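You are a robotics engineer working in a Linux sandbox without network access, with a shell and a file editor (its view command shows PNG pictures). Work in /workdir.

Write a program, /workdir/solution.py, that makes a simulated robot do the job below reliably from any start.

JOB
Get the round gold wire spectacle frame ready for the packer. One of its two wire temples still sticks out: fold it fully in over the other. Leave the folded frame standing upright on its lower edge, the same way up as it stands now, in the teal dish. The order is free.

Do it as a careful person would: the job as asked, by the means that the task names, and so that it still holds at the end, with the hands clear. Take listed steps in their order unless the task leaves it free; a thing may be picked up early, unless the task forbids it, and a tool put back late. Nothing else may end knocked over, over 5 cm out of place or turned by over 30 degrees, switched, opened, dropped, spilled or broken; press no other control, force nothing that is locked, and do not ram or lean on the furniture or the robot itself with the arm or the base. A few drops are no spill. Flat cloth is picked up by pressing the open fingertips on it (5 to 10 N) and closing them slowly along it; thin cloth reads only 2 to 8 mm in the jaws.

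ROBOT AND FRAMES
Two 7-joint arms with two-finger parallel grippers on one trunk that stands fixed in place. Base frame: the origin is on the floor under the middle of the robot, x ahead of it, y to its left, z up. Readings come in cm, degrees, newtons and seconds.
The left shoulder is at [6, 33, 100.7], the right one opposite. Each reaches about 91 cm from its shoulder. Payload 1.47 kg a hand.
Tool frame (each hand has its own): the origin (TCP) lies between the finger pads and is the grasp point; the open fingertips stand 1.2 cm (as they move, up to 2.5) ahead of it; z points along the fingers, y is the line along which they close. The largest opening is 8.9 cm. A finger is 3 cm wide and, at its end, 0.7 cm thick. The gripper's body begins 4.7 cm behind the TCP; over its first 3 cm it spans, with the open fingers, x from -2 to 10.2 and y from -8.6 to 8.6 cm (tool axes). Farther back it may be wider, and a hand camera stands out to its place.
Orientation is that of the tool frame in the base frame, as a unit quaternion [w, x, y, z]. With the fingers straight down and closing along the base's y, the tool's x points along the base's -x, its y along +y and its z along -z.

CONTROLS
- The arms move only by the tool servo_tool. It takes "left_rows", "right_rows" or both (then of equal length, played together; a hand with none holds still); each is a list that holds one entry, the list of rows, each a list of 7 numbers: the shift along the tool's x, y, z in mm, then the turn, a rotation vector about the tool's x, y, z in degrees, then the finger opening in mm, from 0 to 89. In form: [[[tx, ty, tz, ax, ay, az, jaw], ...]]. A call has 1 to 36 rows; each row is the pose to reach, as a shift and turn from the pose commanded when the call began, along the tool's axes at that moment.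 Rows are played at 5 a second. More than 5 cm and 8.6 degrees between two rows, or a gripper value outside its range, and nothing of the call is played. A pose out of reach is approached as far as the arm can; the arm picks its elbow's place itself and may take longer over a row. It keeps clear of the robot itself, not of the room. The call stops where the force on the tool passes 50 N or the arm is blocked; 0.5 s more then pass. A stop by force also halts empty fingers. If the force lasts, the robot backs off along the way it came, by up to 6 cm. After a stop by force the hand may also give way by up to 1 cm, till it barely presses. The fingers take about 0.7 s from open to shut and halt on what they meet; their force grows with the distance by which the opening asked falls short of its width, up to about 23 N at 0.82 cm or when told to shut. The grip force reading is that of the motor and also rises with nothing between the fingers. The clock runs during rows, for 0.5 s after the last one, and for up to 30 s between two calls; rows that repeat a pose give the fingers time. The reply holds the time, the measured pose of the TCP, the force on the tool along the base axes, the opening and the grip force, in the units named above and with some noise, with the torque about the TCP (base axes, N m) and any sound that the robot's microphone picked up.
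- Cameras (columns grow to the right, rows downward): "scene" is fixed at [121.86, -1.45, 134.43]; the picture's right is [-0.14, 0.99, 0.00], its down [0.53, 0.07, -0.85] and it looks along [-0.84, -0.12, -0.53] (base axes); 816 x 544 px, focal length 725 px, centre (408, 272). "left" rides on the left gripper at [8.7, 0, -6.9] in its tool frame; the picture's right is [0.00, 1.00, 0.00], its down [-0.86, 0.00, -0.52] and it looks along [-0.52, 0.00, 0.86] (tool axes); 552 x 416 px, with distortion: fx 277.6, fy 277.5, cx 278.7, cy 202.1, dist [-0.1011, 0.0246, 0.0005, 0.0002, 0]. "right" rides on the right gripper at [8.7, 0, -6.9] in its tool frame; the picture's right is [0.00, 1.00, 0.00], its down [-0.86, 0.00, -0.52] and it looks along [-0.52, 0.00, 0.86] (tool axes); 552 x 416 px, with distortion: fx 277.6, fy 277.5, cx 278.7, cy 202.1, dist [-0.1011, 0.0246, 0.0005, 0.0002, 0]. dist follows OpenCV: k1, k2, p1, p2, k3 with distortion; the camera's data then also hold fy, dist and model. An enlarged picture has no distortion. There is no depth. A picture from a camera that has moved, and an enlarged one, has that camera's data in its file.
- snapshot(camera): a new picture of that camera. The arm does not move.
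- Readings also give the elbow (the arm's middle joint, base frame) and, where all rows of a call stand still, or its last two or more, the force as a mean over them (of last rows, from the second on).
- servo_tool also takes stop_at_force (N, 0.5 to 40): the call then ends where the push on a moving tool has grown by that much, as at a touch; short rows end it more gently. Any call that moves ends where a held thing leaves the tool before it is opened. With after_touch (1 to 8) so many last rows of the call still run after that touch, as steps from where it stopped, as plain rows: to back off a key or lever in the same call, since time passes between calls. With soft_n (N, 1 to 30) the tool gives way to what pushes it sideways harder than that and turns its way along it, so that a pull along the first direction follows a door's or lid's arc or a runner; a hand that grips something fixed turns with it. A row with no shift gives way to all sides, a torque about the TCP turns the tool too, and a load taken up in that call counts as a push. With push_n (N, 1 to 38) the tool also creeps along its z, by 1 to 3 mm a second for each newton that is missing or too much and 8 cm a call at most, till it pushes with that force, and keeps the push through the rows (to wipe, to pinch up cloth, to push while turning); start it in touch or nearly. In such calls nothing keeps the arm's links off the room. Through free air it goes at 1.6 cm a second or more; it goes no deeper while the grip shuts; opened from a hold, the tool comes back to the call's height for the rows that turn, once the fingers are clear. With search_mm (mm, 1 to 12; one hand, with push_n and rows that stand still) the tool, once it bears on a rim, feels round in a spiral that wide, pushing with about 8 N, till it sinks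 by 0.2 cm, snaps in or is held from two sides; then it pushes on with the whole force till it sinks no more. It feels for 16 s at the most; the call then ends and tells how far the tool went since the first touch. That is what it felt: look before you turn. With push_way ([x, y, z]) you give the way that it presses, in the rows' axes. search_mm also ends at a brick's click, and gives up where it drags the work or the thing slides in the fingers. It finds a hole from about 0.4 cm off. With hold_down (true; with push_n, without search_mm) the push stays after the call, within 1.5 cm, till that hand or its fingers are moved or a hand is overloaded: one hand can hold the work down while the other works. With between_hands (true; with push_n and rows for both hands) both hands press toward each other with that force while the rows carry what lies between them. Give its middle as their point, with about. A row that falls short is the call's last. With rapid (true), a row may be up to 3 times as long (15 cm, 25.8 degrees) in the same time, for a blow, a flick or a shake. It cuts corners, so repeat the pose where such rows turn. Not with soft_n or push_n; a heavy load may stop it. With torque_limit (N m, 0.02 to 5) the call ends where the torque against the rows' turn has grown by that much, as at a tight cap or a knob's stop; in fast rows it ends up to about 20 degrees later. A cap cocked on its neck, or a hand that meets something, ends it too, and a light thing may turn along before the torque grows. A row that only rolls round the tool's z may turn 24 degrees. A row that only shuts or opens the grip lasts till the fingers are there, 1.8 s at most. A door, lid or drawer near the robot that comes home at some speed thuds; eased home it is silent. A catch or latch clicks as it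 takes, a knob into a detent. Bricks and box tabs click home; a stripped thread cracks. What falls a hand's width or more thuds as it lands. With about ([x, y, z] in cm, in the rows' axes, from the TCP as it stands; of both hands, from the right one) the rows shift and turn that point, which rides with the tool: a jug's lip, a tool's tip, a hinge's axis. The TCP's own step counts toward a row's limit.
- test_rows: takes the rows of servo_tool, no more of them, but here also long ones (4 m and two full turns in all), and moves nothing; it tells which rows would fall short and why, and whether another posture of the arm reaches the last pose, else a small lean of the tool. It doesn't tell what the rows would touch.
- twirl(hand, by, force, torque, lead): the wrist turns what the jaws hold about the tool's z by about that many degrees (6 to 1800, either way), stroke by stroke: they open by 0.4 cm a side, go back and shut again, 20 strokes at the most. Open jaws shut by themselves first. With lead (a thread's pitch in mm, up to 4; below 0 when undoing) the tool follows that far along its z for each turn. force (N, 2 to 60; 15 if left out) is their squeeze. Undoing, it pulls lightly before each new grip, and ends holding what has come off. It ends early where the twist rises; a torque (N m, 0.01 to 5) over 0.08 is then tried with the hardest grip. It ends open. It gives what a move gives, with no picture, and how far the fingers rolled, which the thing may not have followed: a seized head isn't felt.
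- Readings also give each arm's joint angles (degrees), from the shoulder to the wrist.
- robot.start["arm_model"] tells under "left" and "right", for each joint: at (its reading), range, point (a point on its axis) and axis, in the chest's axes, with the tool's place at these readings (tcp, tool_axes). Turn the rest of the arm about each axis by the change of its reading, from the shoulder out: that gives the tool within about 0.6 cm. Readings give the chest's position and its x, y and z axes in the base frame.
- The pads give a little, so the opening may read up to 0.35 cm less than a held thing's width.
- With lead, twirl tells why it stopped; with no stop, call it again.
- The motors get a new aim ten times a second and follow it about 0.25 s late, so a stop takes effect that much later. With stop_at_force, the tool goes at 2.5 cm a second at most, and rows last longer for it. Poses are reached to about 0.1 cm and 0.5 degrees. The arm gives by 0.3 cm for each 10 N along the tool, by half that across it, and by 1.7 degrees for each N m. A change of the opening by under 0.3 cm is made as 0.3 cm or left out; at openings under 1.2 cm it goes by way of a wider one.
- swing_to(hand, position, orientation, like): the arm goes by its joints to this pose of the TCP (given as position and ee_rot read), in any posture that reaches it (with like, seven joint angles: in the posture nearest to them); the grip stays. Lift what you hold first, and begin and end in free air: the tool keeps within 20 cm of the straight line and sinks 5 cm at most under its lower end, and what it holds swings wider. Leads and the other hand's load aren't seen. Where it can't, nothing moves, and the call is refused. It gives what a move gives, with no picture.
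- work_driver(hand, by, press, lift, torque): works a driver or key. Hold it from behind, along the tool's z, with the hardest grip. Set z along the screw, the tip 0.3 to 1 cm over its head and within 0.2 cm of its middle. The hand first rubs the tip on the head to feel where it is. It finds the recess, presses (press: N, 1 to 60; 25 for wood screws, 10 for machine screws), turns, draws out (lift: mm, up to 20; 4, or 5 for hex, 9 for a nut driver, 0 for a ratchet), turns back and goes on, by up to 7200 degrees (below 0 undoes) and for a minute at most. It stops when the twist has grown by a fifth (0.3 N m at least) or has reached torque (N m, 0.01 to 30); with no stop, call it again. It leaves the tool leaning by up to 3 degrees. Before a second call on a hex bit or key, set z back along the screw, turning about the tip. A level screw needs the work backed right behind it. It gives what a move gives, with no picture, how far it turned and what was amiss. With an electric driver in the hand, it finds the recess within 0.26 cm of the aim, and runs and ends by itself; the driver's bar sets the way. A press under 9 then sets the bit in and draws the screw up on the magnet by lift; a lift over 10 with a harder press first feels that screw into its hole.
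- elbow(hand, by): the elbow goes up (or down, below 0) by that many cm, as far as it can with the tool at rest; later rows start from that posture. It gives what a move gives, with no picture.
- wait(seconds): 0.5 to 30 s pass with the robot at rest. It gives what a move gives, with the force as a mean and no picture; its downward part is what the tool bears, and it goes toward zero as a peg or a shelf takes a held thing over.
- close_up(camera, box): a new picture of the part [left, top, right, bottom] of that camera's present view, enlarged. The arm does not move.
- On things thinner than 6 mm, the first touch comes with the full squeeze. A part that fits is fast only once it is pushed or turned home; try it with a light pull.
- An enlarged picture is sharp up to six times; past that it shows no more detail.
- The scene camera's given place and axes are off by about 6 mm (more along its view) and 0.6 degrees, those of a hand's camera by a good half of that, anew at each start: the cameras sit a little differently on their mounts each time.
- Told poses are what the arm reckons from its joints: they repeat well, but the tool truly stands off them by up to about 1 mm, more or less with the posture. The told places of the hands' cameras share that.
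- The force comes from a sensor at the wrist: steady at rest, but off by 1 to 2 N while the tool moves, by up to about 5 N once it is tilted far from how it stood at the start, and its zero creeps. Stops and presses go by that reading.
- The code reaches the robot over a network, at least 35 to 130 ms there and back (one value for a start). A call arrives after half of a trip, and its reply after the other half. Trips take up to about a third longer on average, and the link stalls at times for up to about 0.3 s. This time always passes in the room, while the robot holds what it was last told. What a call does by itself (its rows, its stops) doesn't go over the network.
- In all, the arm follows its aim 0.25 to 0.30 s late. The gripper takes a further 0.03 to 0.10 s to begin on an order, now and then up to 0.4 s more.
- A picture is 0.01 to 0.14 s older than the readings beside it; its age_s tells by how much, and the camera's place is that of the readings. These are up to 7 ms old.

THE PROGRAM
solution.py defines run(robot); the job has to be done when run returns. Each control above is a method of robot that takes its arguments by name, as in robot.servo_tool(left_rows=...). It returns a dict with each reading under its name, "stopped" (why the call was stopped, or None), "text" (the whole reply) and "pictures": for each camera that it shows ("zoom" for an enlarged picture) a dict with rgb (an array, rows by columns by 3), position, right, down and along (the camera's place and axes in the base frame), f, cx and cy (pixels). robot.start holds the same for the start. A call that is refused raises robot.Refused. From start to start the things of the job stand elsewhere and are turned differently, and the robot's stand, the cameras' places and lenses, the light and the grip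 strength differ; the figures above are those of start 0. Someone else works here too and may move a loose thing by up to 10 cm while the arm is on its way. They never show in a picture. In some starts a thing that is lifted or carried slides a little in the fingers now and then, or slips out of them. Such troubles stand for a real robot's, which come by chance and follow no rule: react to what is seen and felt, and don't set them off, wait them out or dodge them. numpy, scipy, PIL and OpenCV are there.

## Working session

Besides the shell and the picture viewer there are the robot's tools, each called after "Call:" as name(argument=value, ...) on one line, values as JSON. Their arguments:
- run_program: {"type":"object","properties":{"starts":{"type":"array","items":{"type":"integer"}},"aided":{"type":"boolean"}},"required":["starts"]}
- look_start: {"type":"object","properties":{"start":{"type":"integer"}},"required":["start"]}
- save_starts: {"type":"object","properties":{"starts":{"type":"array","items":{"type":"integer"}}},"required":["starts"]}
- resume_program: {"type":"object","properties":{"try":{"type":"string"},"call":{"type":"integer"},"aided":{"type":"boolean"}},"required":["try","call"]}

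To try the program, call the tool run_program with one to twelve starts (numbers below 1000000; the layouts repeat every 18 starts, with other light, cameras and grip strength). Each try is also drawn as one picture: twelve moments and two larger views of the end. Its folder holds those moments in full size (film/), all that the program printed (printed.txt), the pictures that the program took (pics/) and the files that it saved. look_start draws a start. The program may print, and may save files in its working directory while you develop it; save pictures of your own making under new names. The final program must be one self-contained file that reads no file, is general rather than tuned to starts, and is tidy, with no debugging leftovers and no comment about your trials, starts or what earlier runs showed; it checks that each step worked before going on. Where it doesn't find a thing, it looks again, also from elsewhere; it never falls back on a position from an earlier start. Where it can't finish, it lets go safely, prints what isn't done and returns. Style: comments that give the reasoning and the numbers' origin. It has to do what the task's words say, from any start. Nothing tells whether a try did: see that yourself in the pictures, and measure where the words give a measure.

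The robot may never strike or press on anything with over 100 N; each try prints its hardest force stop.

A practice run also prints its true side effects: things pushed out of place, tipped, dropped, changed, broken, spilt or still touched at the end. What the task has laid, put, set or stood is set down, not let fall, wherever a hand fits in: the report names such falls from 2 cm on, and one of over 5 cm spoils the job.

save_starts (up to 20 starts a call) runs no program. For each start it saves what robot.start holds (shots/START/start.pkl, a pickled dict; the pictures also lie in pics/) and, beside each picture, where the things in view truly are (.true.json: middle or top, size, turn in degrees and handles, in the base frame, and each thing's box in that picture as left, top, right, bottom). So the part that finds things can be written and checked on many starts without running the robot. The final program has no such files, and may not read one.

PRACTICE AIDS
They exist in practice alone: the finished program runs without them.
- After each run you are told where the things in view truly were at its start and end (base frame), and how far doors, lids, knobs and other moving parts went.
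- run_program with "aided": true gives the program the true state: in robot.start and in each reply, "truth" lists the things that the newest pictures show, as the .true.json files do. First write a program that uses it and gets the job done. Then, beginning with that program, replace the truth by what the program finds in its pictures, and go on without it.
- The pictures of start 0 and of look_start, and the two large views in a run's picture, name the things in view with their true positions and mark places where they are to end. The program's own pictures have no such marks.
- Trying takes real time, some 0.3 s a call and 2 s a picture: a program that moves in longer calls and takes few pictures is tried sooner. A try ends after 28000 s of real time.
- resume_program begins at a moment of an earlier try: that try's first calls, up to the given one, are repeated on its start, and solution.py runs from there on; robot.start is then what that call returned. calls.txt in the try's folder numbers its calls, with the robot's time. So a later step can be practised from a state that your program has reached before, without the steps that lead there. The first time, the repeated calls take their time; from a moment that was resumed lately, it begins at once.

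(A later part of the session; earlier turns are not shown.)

```bash
mkdir -p /workdir/dev; cd /workdir/dev; cat > lib0.py <<'EOF'
import numpy as np, pickle, time
from scipy.spatial.transform import Rotation as Rot
def q2R(q): return Rot.from_quat([q[1],q[2],q[3],q[0]]).as_matrix()
def R2q(R):
    x,y,z,w=Rot.from_matrix(R).as_quat(); return [float(w),float(x),float(y),float(z)]
def unit(v): v=np.asarray(v,float); return v/np.linalg.norm(v)
def rot(axis,deg): return Rot.from_rotvec(unit(axis)*np.radians(deg)).as_matrix()
DOWN=np.array([[-1.,0,0],[0,1,0],[0,0,-1]])
CAMP=np.array([8.7,0,-6.9]); CAMA=unit([-0.518,0,0.855])
class Bot:
    def __init__(s,robot):
        s.r=robot; s.last=robot.start; s.cmd={}; s.jaw={}; s.log=[]
        for h in('left','right'):
            s.cmd[h]=s.pose(h); s.jaw[h]=min(89,s.last[h+'_grip_width']*10)
    def pose(s,h): return np.array(s.last[h+'_position'],float),q2R(s.last[h+'_ee_rot'])
    def rows(s,h,way,step=4.0,turn=7.5):
        p0,R0=s.cmd[h]; p,R=p0,R0; out=[]
        for (p1,R1,j) in way:
            p1=np.array(p1,float)
            w=Rot.from_matrix(R.T@R1).as_rotvec()
            n=max(1,int(np.ceil(max(np.linalg.norm(p1-p)/step,np.degrees(np.linalg.norm(w))/turn))))
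            for i in range(1,n+1):
                pi=p+(p1-p)*i/n; Ri=R@Rot.from_rotvec(w*i/n).as_matrix()
                out.append([*map(float,R0.T@(pi-p0)*10),*map(float,np.degrees(Rot.from_matrix(R0.T@Ri).as_rotvec())),float(j)])
            p,R=p1,R1
        return out
    def go(s,h,p,R,jaw=None,step=4.0,turn=7.5,**kw):
        j=s.jaw[h] if jaw is None else jaw
        rows=s.rows(h,[(p,R,j)],step,turn)
        if len(rows)>36:
            p0,R0=s.cmd[h]; w=Rot.from_matrix(R0.T@R).as_rotvec()
            s.go(h,(p0+p)/2,R0@Rot.from_rotvec(w/2).as_matrix(),j,step,turn,**kw)
            return s.go(h,p,R,j,step,turn,**kw)
        r=s.r.servo_tool(**{h+'_rows':[rows]},**kw); s.last=r; s.jaw[h]=j
        pm,Rm=s.pose(h)
        e=np.linalg.norm(pm-p); ea=np.degrees(np.linalg.norm(Rot.from_matrix(Rm.T@R).as_rotvec()))
        print(f'go {h} {np.round(p,2)} -> {np.round(pm,2)} err {e:.2f} {ea:.1f} stopped={r["stopped"]} F={r[h+"_contact_force"]} w={r[h+"_grip_width"]} ff={r[h+"_finger_force"]} pics={list(r.get("pictures",{}))}')
        s.cmd[h]=(np.array(p,float),R) if (not r['stopped'] and e<0.5) else (pm,Rm)
        return r
    def zoom(s,cam,pic,P,half,name):
        d=np.array(P)-pic['position']; z=d@pic['along']
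        u=pic['cx']+pic['f']*(d@pic['right'])/z; v=pic['cy']+pic['f']*(d@pic['down'])/z; w=pic['f']*half/z
        H,W=pic['rgb'].shape[:2]; hh=w*H/W
        r=s.r.close_up(camera=cam,box=[int(max(0,u-w)),int(max(0,v-hh)),int(min(W,u+w)),int(min(H,v+hh))])
        pickle.dump(r,open(name+'.pkl','wb'))
        return r
def look_pose(P,direction,dist,xhint):
    """tool pose whose camera looks along direction at P"""
    a=unit(direction); dn=unit(np.array(xhint)-a*(np.array(xhint)@a)); rt=np.cross(dn,a)
    C=np.column_stack([rt,dn,a]); Ct=np.column_stack([[0,1,0],np.cross(CAMA,[0,1,0]),CAMA])
    R=C@Ct.T
    return np.array(P)-a*dist-R@CAMP,R
EOF
cat > exp1.py <<'EOF'
def run(robot):
    b=Bot(robot)
    T={t['name']:t for t in robot.start['truth']}
    F=np.array(T['round spectacle frame']['centre']); print(T['round spectacle frame'])
    r=b.zoom('scene',robot.start['pictures']['scene'],F+[1,-3,0],11,'z_scene')
    print(r['text']); print({k:(v.shape if k=='rgb' else v) for k,v in r['pictures']['zoom'].items()})
    yaw=T['round spectacle frame']['yaw']; X=rot([0,0,1],yaw)[:,0]; Y=rot([0,0,1],yaw)[:,1]
    views=[(F+3*Y,[0,0,-1],24,[1,0,0]),(F,Y*0.8+[0,0,-0.8],19,Y),(F,np.array([0.6,0,-0.8]),20,[1,0,0]),(F,np.array([0.3,0.6,-0.75]),20,[0.5,1,0]),(F+4*Y,X*-0.8+[0,0,-0.8],21,-X)]
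    for i,(P,d,dist,xh) in enumerate(views):
        if i==1: xh=[1,-0.5,0]
        p,R=look_pose(P,d,dist,xh)
        if i==0: b.go('right',[50,-25,105],DOWN)
        t=robot.test_rows(right_rows=[b.rows('right',[(p,R,89)])[:36]]); print(t['text'])
        r=b.go('right',p,R)
        if i==0: print(r['text'])
        r=robot.snapshot(camera='right'); pickle.dump(r,open(f's{i}.pkl','wb'))
        if i==0: print(r['text'])
        b.zoom('right',r['pictures']['right'],P,10,f'z{i}')
        b.zoom('right',r['pictures']['right'],F+3.5*X,4.5,f'za{i}')
        b.zoom('right',r['pictures']['right'],F-3.5*X,4.5,f'zb{i}')
EOF
cat lib0.py exp1.py > ../solution.py
```

```text
(no output)
```

Call:
run_program(starts=[0], aided=true)

```text
start 0: the program ran to its end; ended at 12 s after 32 calls; force stops 0; side effects: none; picture: runs/002_start0/film.png
truly, at the start (base frame, cm): left temple middle [68.3, -27.6, 82.4], turned to 90.0 degrees (shut 8.0, open 90.0); round spectacle frame middle [64.6, -17.2, 82.2], turned -124.0 degrees; washed dish middle [68.0, 2.0, 81.1], turned 0.0 degrees; right temple middle [64.0, -18.9, 82.4], turned to 0.0 degrees (shut 0.0, open 90.0); glasses case lid middle [66.0, -50.0, 84.8], turned to -0.0 degrees (shut 0.0, open 100.0); glasses case middle [66.0, -50.0, 81.4], turned -90.0 degrees
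truly, at the end (base frame, cm): left temple middle [68.3, -27.6, 82.4], turned to 90.0 degrees (shut 8.0, open 90.0); round spectacle frame middle [64.6, -17.2, 82.2], turned -124.0 degrees; washed dish middle [68.0, 2.0, 81.1], turned 0.0 degrees; right temple middle [64.0, -18.9, 82.4], turned to 0.0 degrees (shut 0.0, open 90.0); glasses case lid middle [66.0, -50.0, 84.8], turned to -0.0 degrees (shut 0.0, open 100.0); glasses case middle [66.0, -50.0, 81.4], turned -90.0 degrees; parts scale tare button middle [78.3, 10.5, 84.5], slid to -0.0 (shut 0.0, open 0.4); white inner box middle [64.0, 5.8, 64.8], turned -90.0 degrees; bar code reader power switch middle [108.9, -21.0, 85.8], turned to -0.0 degrees (shut 0.0, open 20.0)
truly, parts that move: left temple turns from 8 (shut) to 90 (open) degrees: 90 at the start, 90 to 90 on the way, 90 at the end; right temple turns from 0 (shut) to 90 (open) degrees: 0 at the start, 0 to 0 on the way, 0 at the end; glasses case lid turns from 0 (shut) to 100 (open) degrees: -0 at the start, -0 to -0 on the way, -0 at the end; parts scale tare button slides from 0 (shut) to 4 (open) mm: -0 at the start, -0 to -0 on the way, -0 at the end; packing bench left drawer slides from 0 (shut) to 340 (open) mm: 0 at the start, 0 to 0 on the way, 0 at the end; bar code reader power switch turns from 0 (shut) to 20 (open) degrees: -0 at the start, -0 to -0 on the way, -0 at the end
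4.6, -17.2, 82.2], 'size': [13.4, 1.2, 4.4], 'yaw': -124.0, 'tilt': 0, 'foot_top_z': [80.0, 84.4]}
3.94 times; it has an f, cx and cy of its own
{'position': array([121.86,  -1.45, 134.43]), 'right': array([-0.1408,  0.99  ,  0.    ]), 'down': array([ 0.5275,  0.075 , -0.8462]), 'along': array([-0.8378, -0.1191, -0.5328]), 'f': 2856.6, 'cx': 804.2, 'cy': -210.9, 'age_s': 0.034, 'rgb': (544, 816, 3)}
go right [ 50 -25 105] -> [ 50.02 -24.97 105.03] err 0.05 0.2 stopped=None F=[0.0, 0.1, 0.1] w=8.88 ff=0.0 pics=[]
right hand would fall short: row 4, 5, 6 (row 4: joint 7 at its end (1 is at the shoulder); short by 0.6 cm and 1.0 degrees; no clear posture reaches the last pose from here)
go right [ 70.95 -18.88  95.79] -> [ 63.4  -21.03  99.08] err 8.51 11.3 stopped=None F=[-0.4, 0.2, 0.5] w=8.88 ff=0.1 pics=[]
time: 3.3
left_position: [38.45, 7.47, 112.09]
left_ee_rot: [0.001, 0.0, 1.0, -0.002]
left_contact_force: [-0.7, 0.6, 0.3]
left_wrist_torque: [-0.08, -0.1, 0.0]
left_grip_width: 8.88
left_finger_force: 0.0
left_joint angles: [35.5, -11.9, 2.3, 104.3, 0.6, 87.4, -142.3]
left_elbow: [5.09, 33.4, 130.49]
right_position: [63.4, -21.03, 99.08]
right_ee_rot: [-0.173, 0.0, 0.985, 0.0]
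right_contact_force: [-0.4, 0.2, 0.5]
right_wrist_torque: [-0.01, -0.08, 0.01]
right_grip_width: 8.88
right_finger_force: 0.1
right_joint angles: [-152.4, -64.0, 103.0, 31.2, 63.7, 125.5, 175.1]
right_elbow: [32.2, -25.11, 112.49]
right hand out of reach, approached as far as the arm can: row 4 (row 4: joint 7 at its end (1 is at the shoulder); short by 0.6 cm and 1.0 degrees)
right joints allow a turn about the tool's z of: [0.0, -350.0]
chest position: [0.0, 0.02, 100.71]
chest axes: [[1.0, 0.0, 0.0], [0.0, 1.0, -0.0001], [0.0, 0.0001, 1.0]]
taken
right hand would fall short: row 5, 6 (row 5: joint 7 at its end (1 is at the shoulder); short by 1.8 cm and 8.0 degrees; another posture of the arm reaches the last pose)
go right [ 62.18 -14.72  90.96] -> [ 62.49 -16.85  93.76] err 3.53 15.2 stopped=None F=[-0.2, 0.3, -0.3] w=8.88 ff=0.0 pics=[]
every row is in reach
go right [ 61.94 -17.2   92.19] -> [ 61.89 -17.2   92.17] err 0.05 0.3 stopped=None F=[-0.3, 0.0, -0.2] w=8.88 ff=0.1 pics=[]
every row is in reach
go right [ 63.03 -20.34  91.93] -> [ 63.04 -20.32  91.93] err 0.02 0.2 stopped=None F=[-0.2, -0.1, 0.3] w=8.88 ff=0.0 pics=[]
every row is in reach
go right [ 65.26 -23.38  92.42] -> [ 65.23 -23.43  92.39] err 0.07 0.3 stopped=None F=[-0.4, -0.1, -0.5] w=8.88 ff=0.0 pics=[]
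```

```bash
cd /workdir/runs/002_start0; ls . pics film; cat calls.txt | head -20; python3 -c "
import pickle
from PIL import Image
W=Image.new('RGB',(552*3,416*3))
for j,i in enumerate([0,1,2]):
    for k,n in enumerate(['z','za','zb']):
        W.paste(Image.fromarray(pickle.load(open(f'{n}{i}.pkl','rb'))['pictures']['zoom']['rgb']),(k*552,j*416))
W.save('/workdir/my/a.png')
W=Image.new('RGB',(552*3,416*3))
for j,i in enumerate([3,4]):
    for k,n in enumerate(['z','za','zb']):
        W.paste(Image.fromarray(pickle.load(open(f'{n}{i}.pkl','rb'))['pictures']['zoom']['rgb']),(k*552,j*416))
W.paste(Image.fromarray(pickle.load(open(f'z_scene.pkl','rb'))['pictures']['zoom']['rgb']).crop((50,50,816,500)),(0,832))
W.paste(Image.fromarray(pickle.load(open(f's2.pkl','rb'))['pictures']['right']['rgb']),(1104,832))
W.save('/workdir/my/b.png')
"
```

```text
.:
calls.txt
film
film.png
pics
printed.txt
s0.pkl
s1.pkl
s2.pkl
s3.pkl
s4.pkl
solution.py
z0.pkl
z1.pkl
z2.pkl
z3.pkl
z4.pkl
z_scene.pkl
za0.pkl
za1.pkl
za2.pkl
za3.pkl
za4.pkl
zb0.pkl
zb1.pkl
zb2.pkl
zb3.pkl
zb4.pkl

film:
00_0s.png
01_0s.png
02_5s.png
03_5s.png
04_5s.png
05_5s.png
06_11s.png
07_11s.png
08_11s.png
09_11s.png
10_12s.png
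11_12s.png

pics:
000_left.json
000_left.png
000_right.json
000_right.png
000_scene.json
000_scene.png
001_zoom.json
001_zoom.png
005_right.json
005_right.png
006_zoom.json
006_zoom.png
007_zoom.json
007_zoom.png
008_zoom.json
008_zoom.png
012_right.json
012_right.png
013_zoom.json
013_zoom.png
014_zoom.json
014_zoom.png
015_zoom.json
015_zoom.png
018_right.json
018_right.png
019_zoom.json
019_zoom.png
020_zoom.json
020_zoom.png
021_zoom.json
021_zoom.png
024_right.json
024_right.png
025_zoom.json
025_zoom.png
026_zoom.json
026_zoom.png
027_zoom.json
027_zoom.png
031_right.json
031_right.png
032_zoom.json
032_zoom.png
033_zoom.json
033_zoom.png
034_zoom.json
034_zoom.png
1 0.1 s close_up
2 1.3 s servo_tool
3 1.4 s test_rows
4 3.3 s servo_tool
5 3.4 s snapshot
6 3.5 s close_up
7 3.5 s close_up
8 3.6 s close_up
9 3.7 s test_rows
10 5.5 s servo_tool
11 5.6 s snapshot
12 5.6 s close_up
13 5.7 s close_up
14 5.8 s close_up
15 5.9 s test_rows
16 7.1 s servo_tool
17 7.2 s snapshot
18 7.3 s close_up
19 7.4 s close_up
20 7.5 s close_up
```

View /workdir/my/a.png

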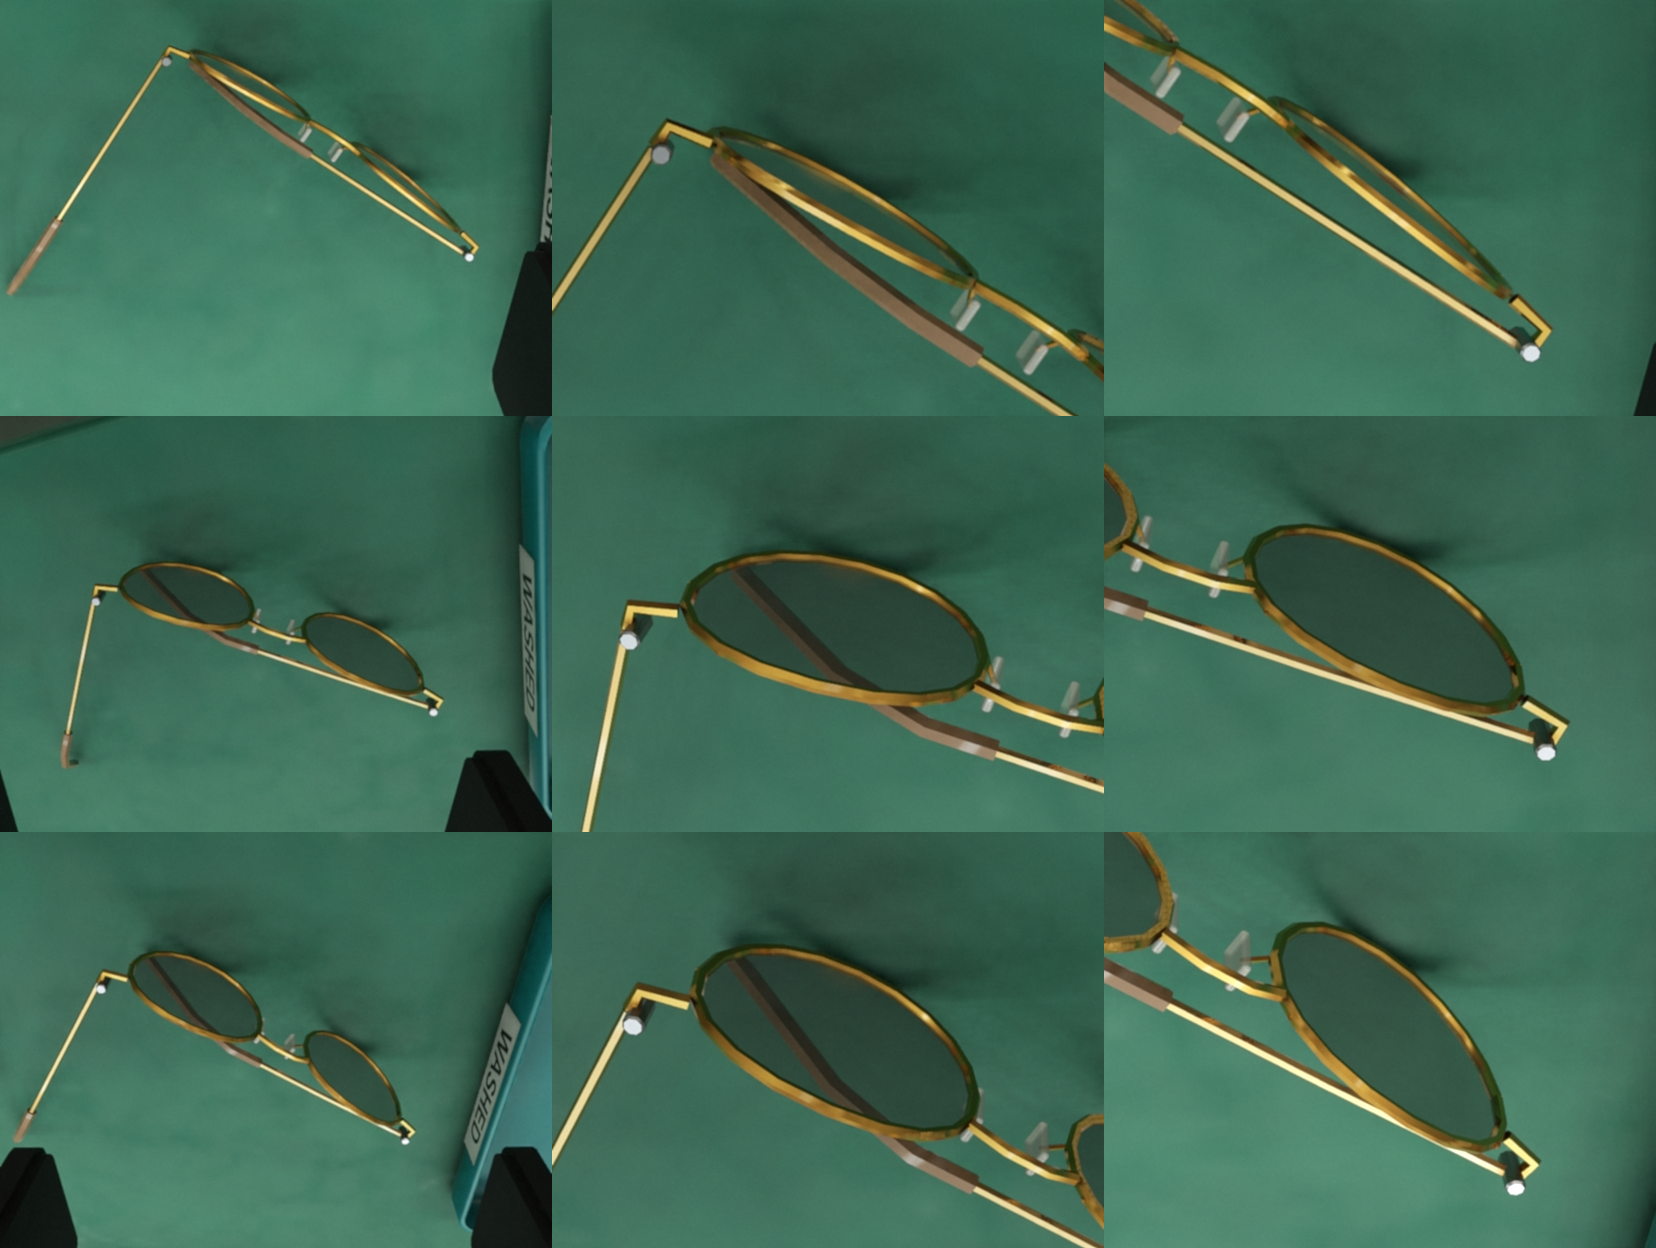

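View /workdir/my/b.png

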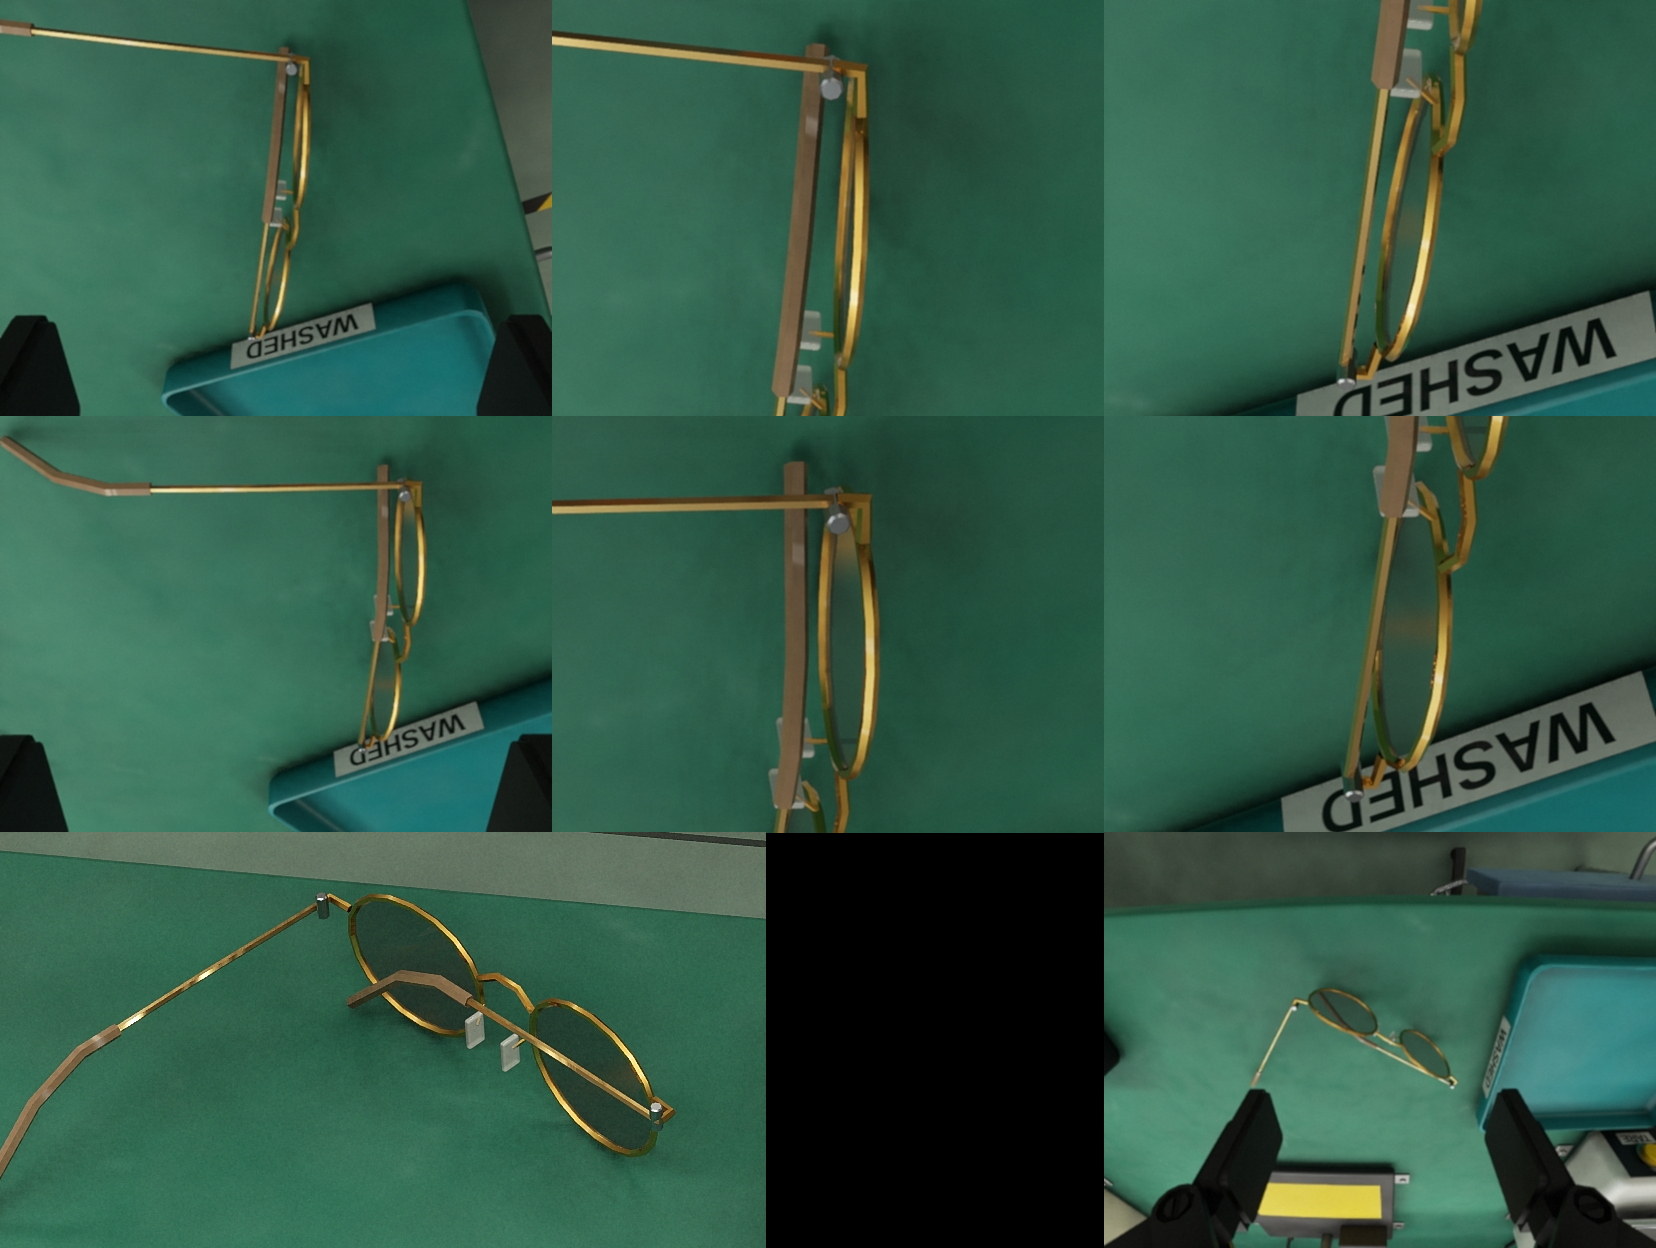

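View /workdir/runs/002_start0/film.png

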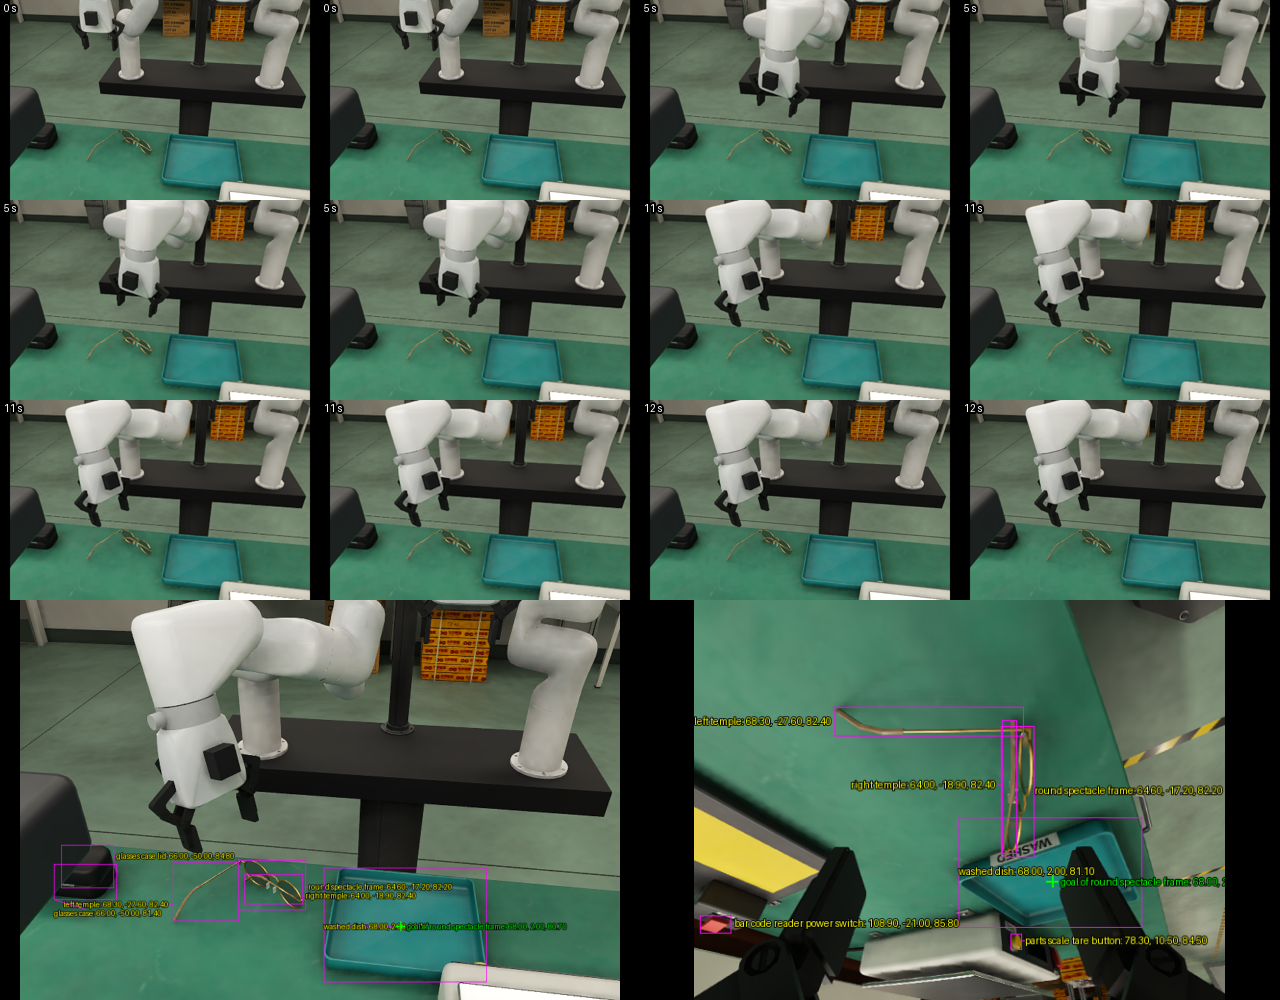

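```bash
cd /workdir/dev; cat > tri.py <<'EOF'
from lib0 import *
from scipy.optimize import least_squares
D='/workdir/runs/002_start0/'
def P(n): return pickle.load(open(D+n+'.pkl','rb'))['pictures']['zoom']
off={'z0':(0,0),'za0':(552,0),'zb0':(1104,0),'z1':(0,416),'za1':(552,416),'zb1':(1104,416),'z2':(0,832),'za2':(552,832),'zb2':(1104,832),'z3':(0,0),'za3':(552,0),'zb3':(1104,0),'z4':(0,416),'za4':(552,416),'zb4':(1104,416)}
obs={
'Lh':{'za0':(661,154),'za1':(629,639),'za2':(633,1025),'za3':(831,88),'za4':(838,522)},
'Rh':{'zb0':(1530,353),'zb1':(1546,752),'zb2':(1516,1188),'zb3':(1346,380),'zb4':(1353,796)},
'Lc':{'za0':(668,124),'za1':(630,606),'za2':(639,989),'za3':(863,70),'za4':(867,499)},
'Rc':{'zb0':(1548,331),'zb1':(1564,724),'zb2':(1535,1164)},
'Lroot':{'za0':(712,143),'za1':(680,611),'za2':(690,1001),'za3':(862,116),'za4':(866,543)},
'Rroot':{'zb0':(1514,299),'zb1':(1525,703),'zb2':(1506,1139)},
'Lsl':{'z0':(58,221),'z1':(67,735),'z2':(31,1113),'z3':(31,32),'z4':(150,490)},
'Ltip':{'z0':(9,292),'z2':(17,1139),'z4':(2,440)},
'Lb1':{'z4':(104,489),'z2':(21,1133)},
'Rsl':{'za0':(980,357),'za1':(996,751),'za2':(974,1183),'za3':(782,394),'zb4':(1397,516)},
'Rb1':{'za1':(922,728),'za2':(910,1157),'za0':(920,315)},
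'Rb2':{'za1':(846,674),'za2':(835,1088),'za0':(832,252)},
'Rtip':{'za3':(817,46),'za4':(794,464),'za1':(735,570),'za2':(733,962)},
'brL':{'za0':(976,286),'za1':(976,684),'za2':(971,1129),'zb4':(1468,476)},
'brR':{'zb0':(1282,117),'zb1':(1256,587),'zb2':(1285,996),'zb3':(1438,152),'zb4':(1448,568)},
}
cams={n:P(n) for n in off}
names=list(obs)
def res(x):
    dp,dw=x[:3],x[3:6]; out=[]
    for k,n in enumerate(names):
        X=x[6+3*k:9+3*k]
        for c,(u,v) in obs[n].items():
            p=cams[c]; C=np.column_stack([p['right'],p['down'],p['along']])
            d=Rot.from_rotvec(dw).as_matrix().T@(C.T@(X-p['position'])-dp)
            out+=[p['cx']+p['f']*d[0]/d[2]-(u-off[c][0]),p['cy']+p['f']*d[1]/d[2]-(v-off[c][1])]
    return np.array(out+list(dp/0.3*2)+list(dw/0.006*2))
x0=np.r_[np.zeros(6),np.tile([64,-19,83],len(names))]
s=least_squares(res,x0,loss='soft_l1',f_scale=3)
print(s.x[:3],np.degrees(s.x[3:6]),np.abs(s.fun).mean())
pts=dict(zip(names,s.x[6:].reshape(-1,3)))
X=unit(pts['Lh']-pts['Rh']); print(X,np.degrees(np.arctan2(X[1],X[0])),pts['Lh'],pts['Rh']); X[2]=0; X=unit(X); Z=np.array([0,0,1.]); Y=np.cross(Z,X)
O=(pts['Lh']+pts['Rh'])/2-0.5*Y; O[2]=80
for n,p in pts.items(): print(n,np.round([(p-O)@X,(p-O)@Y,(p-O)@Z],2))
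pickle.dump((s.x[:6],O,X),open('cal0.pkl','wb'))
EOF
python3 tri.py
```

```text
[ 0.0062112  -0.17375297  0.0983627 ] [-0.14129563 -0.17726078  0.17355052] 1.0325560807426175
[-0.55220555 -0.83370728 -0.00109705] -123.51847793791035 [ 61.35314571 -22.87023132  83.47938443] [ 68.47443257 -12.11867576  83.49353213]
Lh [6.45 0.5  3.48]
Rh [-6.45  0.5   3.49]
Lc [6.61 0.08 3.18]
Rc [-6.63  0.11  3.17]
Lroot [ 5.86 -0.04  3.08]
Rroot [-5.88 -0.02  3.11]
Lsl [6.57 7.54 3.23]
Ltip [ 6.67 12.61  0.43]
Lb1 [6.58 8.85 3.17]
Rsl [0.41 0.5  3.25]
Rb1 [1.66 0.44 3.4 ]
Rb2 [3.16 0.52 2.44]
Rtip [5.51 0.56 0.25]
brL [ 1.07 -0.42  3.14]
brR [-1.07 -0.44  3.01]
```

```bash
cd /workdir; python3 -c "
import pickle
for s in range(18):
    d=pickle.load(open(f'shots/{s}/start.pkl','rb'))
    print(s,'L',d['left_joint angles'],d['left_elbow'],'R',d['right_joint angles'],d['right_elbow'], d['pictures']['scene']['f'],d['pictures']['left']['f'])
"
```

```text
0 L [35.5, -11.9, 2.3, 104.3, 0.6, 87.4, -142.3] [5.09, 33.4, 130.49] R [-59.6, -36.9, 46.1, 128.6, 26.1, 79.9, 155.3] [1.78, -18.42, 126.32] 724.7 277.6
1 L [39.6, -15.5, -14.4, 119.1, -4.1, 76.0, -153.4] [4.6, 35.89, 130.31] R [76.8, -38.5, -42.6, 119.9, -24.9, 90.4, -139.1] [5.99, -48.61, 126.0] 619.0 277.6
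2 L [28.3, 1.4, 6.0, 109.7, -0.2, 68.9, -145.5] [11.01, 29.72, 129.9] R [-64.2, -27.2, 48.4, 120.6, 20.4, 78.9, 156.8] [5.09, -22.0, 128.39] 626.2 277.6
3 L [39.1, -17.7, -15.1, 122.4, -4.7, 74.8, -154.0] [3.71, 36.6, 130.18] R [84.5, -24.3, -49.3, 113.6, -18.3, 83.1, -139.9] [9.11, -42.3, 128.78] 664.4 277.6
4 L [24.0, 2.5, 6.5, 103.1, -0.4, 74.4, -149.4] [11.71, 29.8, 129.71] R [-56.6, -32.7, 39.3, 128.6, 20.4, 78.7, 153.8] [1.91, -20.81, 127.48] 589.4 277.6
5 L [39.7, -17.4, -4.0, 109.9, -1.1, 87.6, -144.0] [3.29, 35.69, 130.2] R [76.4, -39.1, -42.9, 122.0, -25.5, 88.9, -138.9] [5.8, -48.91, 125.89] 747.3 277.6
6 L [39.6, -14.8, -14.2, 119.9, -3.7, 74.4, -153.1] [4.92, 35.62, 130.32] R [62.5, -30.3, -24.0, 118.9, -11.9, 89.2, -138.4] [3.0, -43.4, 128.38] 731.4 277.6
7 L [68.3, -23.5, -44.8, 117.4, -16.5, 80.1, -151.0] [6.41, 42.0, 129.11] R [56.8, -23.3, -18.9, 114.1, -7.3, 87.9, -140.4] [3.61, -39.82, 129.61] 747.3 277.6
8 L [82.3, -17.5, -48.7, 113.5, -13.3, 78.5, -142.3] [9.21, 39.0, 129.7] R [79.7, -33.3, -46.6, 122.2, -23.7, 82.7, -138.6] [7.4, -46.61, 127.19] 747.3 277.6
9 L [25.1, 8.3, 15.2, 86.5, -2.2, 85.5, -139.7] [13.8, 27.8, 129.0] R [60.6, -37.3, -41.0, 124.9, -23.6, 85.4, -152.1] [1.8, -47.38, 126.4] 734.4 277.6
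10 L [31.5, 9.3, 9.3, 88.6, -1.6, 82.3, -139.1] [13.99, 27.1, 128.81] R [-60.6, -42.9, 31.9, 120.4, 21.3, 97.3, 146.8] [0.18, -17.1, 125.19] 722.9 277.6
11 L [61.3, -24.5, -22.7, 119.6, -9.4, 83.4, -138.5] [4.11, 40.79, 129.39] R [81.7, -29.8, -47.4, 118.5, -21.6, 83.2, -139.0] [8.08, -44.92, 127.91] 734.7 277.6
12 L [42.2, -14.4, -4.3, 114.4, -1.1, 80.0, -141.8] [4.62, 34.8, 130.39] R [76.3, -40.0, -41.2, 118.0, -25.1, 93.8, -139.4] [5.61, -49.19, 125.69] 677.3 277.6
13 L [61.2, -31.9, -23.4, 121.0, -12.1, 88.8, -138.9] [2.41, 44.0, 128.11] R [81.1, -30.0, -45.9, 115.1, -21.1, 86.9, -139.6] [7.91, -44.9, 127.9] 727.3 277.6
14 L [39.7, -14.9, -14.0, 116.9, -3.7, 77.7, -153.1] [4.79, 35.59, 130.29] R [63.9, -31.1, -25.0, 118.2, -12.5, 90.4, -137.8] [3.11, -43.9, 128.21] 661.8 277.6
15 L [27.2, 3.6, 8.8, 107.1, -0.6, 69.3, -143.8] [11.9, 29.09, 129.61] R [60.6, -40.6, -44.4, 126.3, -27.2, 85.8, -154.0] [1.21, -48.89, 125.41] 747.3 277.6
16 L [63.1, -26.7, -24.4, 119.9, -10.8, 84.9, -137.9] [3.89, 41.9, 129.0] R [-27.6, 8.1, -16.3, 101.9, 2.3, 70.3, 135.3] [13.39, -38.5, 128.98] 518.6 277.6
17 L [50.2, -16.1, -11.8, 109.8, -3.3, 86.1, -141.0] [4.79, 36.11, 130.3] R [-60.1, -11.7, 43.2, 113.5, 8.3, 75.2, 160.4] [8.01, -29.29, 130.19] 633.9 277.6
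```

Call:
save_starts(starts=[25,35,43,53,71,32,26])

```text
shots/25: start.pkl, pics/000_scene.true.json, pics/000_right.true.json, pics/000_left.true.json
shots/35: start.pkl, pics/000_scene.true.json, pics/000_right.true.json, pics/000_left.true.json
shots/43: start.pkl, pics/000_scene.true.json, pics/000_right.true.json, pics/000_left.true.json
shots/53: start.pkl, pics/000_scene.true.json, pics/000_right.true.json, pics/000_left.true.json
shots/71: start.pkl, pics/000_scene.true.json, pics/000_right.true.json, pics/000_left.true.json
shots/32: start.pkl, pics/000_scene.true.json, pics/000_right.true.json, pics/000_left.true.json
shots/26: start.pkl, pics/000_scene.true.json, pics/000_right.true.json, pics/000_left.true.json
```

```bash
cd /workdir; python3 -c "
import json,pickle
for s in [7,25,43,17,35,53,71,14,32,8,26]:
    T={}
    for c in ['scene','left','right']:
        for t in json.load(open(f'shots/{s}/pics/000_{c}.true.json'))['things']: T[t['name']]=t
    d=pickle.load(open(f'shots/{s}/start.pkl','rb'))
    print(s,'L',d['left_position'],'R',d['right_position'], 'cam',d['pictures']['scene']['position'],d['pictures']['scene']['f'],d['pictures']['left']['f'],d['pictures']['left']['cx'],d['pictures']['left']['dist'])
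    for n,t in sorted(T.items()):
        if n in('left temple','round spectacle frame','washed dish'):
          print('    ',n,{k:v for k,v in t.items() if k not in('name','box','moves','handles','shut_open','size')})
from PIL import Image
W=Image.new('RGB',(816*2,544*2))
for i,s in enumerate([25,43,35,53]):
    W.paste(Image.open(f'shots/{s}/pics/000_scene.png'),((i%2)*816,(i//2)*544))
W.save(f'my/a.png')
"
```

```text
7 L [44.76, 23.31, 105.83] R [36.63, -13.65, 111.39] cam [ 71.17 -41.05 146.91] 747.3 277.6 278.7 [-0.1011  0.0246  0.0005  0.0002  0.    ]
     left temple {'centre': [49.5, 6.5, 78.4], 'axis': [0.42, 0.15, -0.89], 'pivot': [56.3, 8.4, 82.9], 'now': 89.8}
     round spectacle frame {'centre': [59.0, 2.3, 82.0], 'yaw': 107.0, 'tilt': 27, 'foot_top_z': [79.6, 84.5]}
     washed dish {'centre': [63.0, 22.0, 81.1], 'yaw': 0.0, 'tilt': 0, 'foot_top_z': [80.0, 82.2]}
25 L [41.2, 21.22, 108.29] R [37.79, -10.25, 108.53] cam [ 76.48  43.42 153.73] 639.8 277.6 278.7 [-0.1011  0.0246  0.0005  0.0002  0.    ]
     left temple {'centre': [49.5, 6.5, 78.4], 'axis': [0.42, 0.15, -0.89], 'pivot': [56.4, 8.4, 82.9], 'now': 89.8}
     round spectacle frame {'centre': [59.0, 2.3, 82.0], 'yaw': 107.0, 'tilt': 27, 'foot_top_z': [79.6, 84.5]}
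     washed dish {'centre': [63.0, 22.0, 81.1], 'yaw': 0.0, 'tilt': 0, 'foot_top_z': [80.0, 82.2]}
43 L [38.33, 25.92, 106.12] R [38.31, -8.14, 110.68] cam [ 92.34  11.11 153.3 ] 640.4 277.6 278.7 [-0.1011  0.0246  0.0005  0.0002  0.    ]
     left temple {'centre': [49.5, 6.5, 78.4], 'axis': [0.42, 0.15, -0.89], 'pivot': [56.4, 8.4, 82.9], 'now': 89.8}
     round spectacle frame {'centre': [59.0, 2.3, 82.0], 'yaw': 107.0, 'tilt': 27, 'foot_top_z': [79.6, 84.5]}
     washed dish {'centre': [63.0, 22.0, 81.1], 'yaw': 0.0, 'tilt': 0, 'foot_top_z': [80.0, 82.2]}
17 L [37.88, 9.84, 110.9] R [48.59, -42.55, 104.18] cam [ 83.67  34.07 146.62] 633.9 277.6 278.7 [-0.1011  0.0246  0.0005  0.0002  0.    ]
     left temple {'centre': [52.0, -19.6, 72.0], 'axis': [0.6, 0.77, -0.22], 'pivot': [52.8, -18.9, 80.4], 'now': 90.0}
     round spectacle frame {'centre': [58.6, -22.1, 80.5], 'yaw': 142.0, 'tilt': 77, 'foot_top_z': [79.4, 81.7]}
     washed dish {'centre': [68.0, 7.0, 81.1], 'yaw': 0.0, 'tilt': 0, 'foot_top_z': [80.0, 82.2]}
35 L [45.72, 6.98, 104.06] R [44.87, -32.89, 104.65] cam [ 40.99  83.56 150.07] 747.3 277.6 278.7 [-0.1011  0.0246  0.0005  0.0002  0.    ]
     left temple {'centre': [52.0, -19.6, 72.0], 'axis': [0.6, 0.77, -0.22], 'pivot': [52.8, -18.9, 80.4], 'now': 90.0}
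     round spectacle frame {'centre': [58.6, -22.1, 80.5], 'yaw': 142.0, 'tilt': 77, 'foot_top_z': [79.4, 81.7]}
     washed dish {'centre': [68.0, 7.0, 81.1], 'yaw': 0.0, 'tilt': 0, 'foot_top_z': [80.0, 82.2]}
53 L [38.53, 7.04, 107.37] R [38.19, -26.11, 111.75] cam [ 75.56 -63.19 137.74] 644.9 277.6 278.7 [-0.1011  0.0246  0.0005  0.0002  0.    ]
     left temple {'centre': [52.0, -19.6, 72.0], 'axis': [0.6, 0.77, -0.22], 'pivot': [52.8, -18.9, 80.4], 'now': 90.0}
     round spectacle frame {'centre': [58.6, -22.1, 80.5], 'yaw': 142.0, 'tilt': 77, 'foot_top_z': [79.4, 81.7]}
     washed dish {'centre': [68.0, 7.0, 81.1], 'yaw': 0.0, 'tilt': 0, 'foot_top_z': [80.0, 82.2]}
71 L [52.92, 7.3, 112.7] R [36.75, -28.07, 107.63] cam [ 66.54 -47.81 155.02] 602.5 277.6 278.7 [-0.1011  0.0246  0.0005  0.0002  0.    ]
     left temple {'centre': [52.0, -19.6, 72.0], 'axis': [0.6, 0.77, -0.22], 'pivot': [52.8, -18.9, 80.4], 'now': 90.0}
     round spectacle frame {'centre': [58.6, -22.1, 80.5], 'yaw': 142.0, 'tilt': 77, 'foot_top_z': [79.4, 81.7]}
     washed dish {'centre': [68.0, 7.0, 81.1], 'yaw': 0.0, 'tilt': 0, 'foot_top_z': [80.0, 82.2]}
14 L [43.09, 16.75, 105.84] R [35.3, -17.15, 111.41] cam [ 40.79  60.03 138.64] 661.8 277.6 278.7 [-0.1011  0.0246  0.0005  0.0002  0.    ]
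     left temple {'centre': [49.4, -2.8, 82.2], 'axis': [0.02, 0.0, -1.0], 'pivot': [57.7, -3.6, 83.2], 'now': 90.0}
     round spectacle frame {'centre': [57.6, -10.2, 82.2], 'yaw': 84.0, 'tilt': 1, 'foot_top_z': [80.0, 84.4]}
     washed dish {'centre': [58.0, 12.0, 81.1], 'yaw': 0.0, 'tilt': 0, 'foot_top_z': [80.0, 82.2]}
32 L [36.09, 15.14, 111.74] R [41.94, -19.54, 108.03] cam [118.26  51.78 155.85] 747.3 277.6 278.7 [-0.1011  0.0246  0.0005  0.0002  0.    ]
     left temple {'centre': [49.4, -2.8, 82.2], 'axis': [0.02, 0.0, -1.0], 'pivot': [57.7, -3.6, 83.2], 'now': 90.0}
     round spectacle frame {'centre': [57.6, -10.2, 82.2], 'yaw': 84.0, 'tilt': 1, 'foot_top_z': [80.0, 84.4]}
     washed dish {'centre': [58.0, 12.0, 81.1], 'yaw': 0.0, 'tilt': 0, 'foot_top_z': [80.0, 82.2]}
8 L [44.05, 14.34, 105.56] R [41.35, -20.79, 105.21] cam [ 75.4   56.82 138.13] 747.3 277.6 278.7 [-0.1011  0.0246  0.0005  0.0002  0.    ]
     left temple {'centre': [66.4, -4.7, 82.4], 'axis': [0.0, 0.0, -1.0], 'pivot': [74.3, -7.5, 83.2], 'now': 82.7}
     round spectacle frame {'centre': [71.8, -13.6, 82.2], 'yaw': 64.0, 'tilt': 0, 'foot_top_z': [80.0, 84.4]}
     washed dish {'centre': [63.2, 7.3, 81.1], 'yaw': 1.0, 'tilt': 0, 'foot_top_z': [80.0, 82.2]}
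26 L [42.74, 17.77, 103.08] R [35.59, -16.28, 112.45] cam [ 91.17  39.15 149.58] 731.3 277.6 278.7 [-0.1011  0.0246  0.0005  0.0002  0.    ]
     left temple {'centre': [66.4, -4.7, 82.4], 'axis': [0.0, 0.0, -1.0], 'pivot': [74.3, -7.5, 83.2], 'now': 82.7}
     round spectacle frame {'centre': [71.8, -13.6, 82.2], 'yaw': 64.0, 'tilt': 0, 'foot_top_z': [80.0, 84.4]}
     washed dish {'centre': [63.2, 7.3, 81.1], 'yaw': 1.0, 'tilt': 0, 'foot_top_z': [80.0, 82.2]}
```

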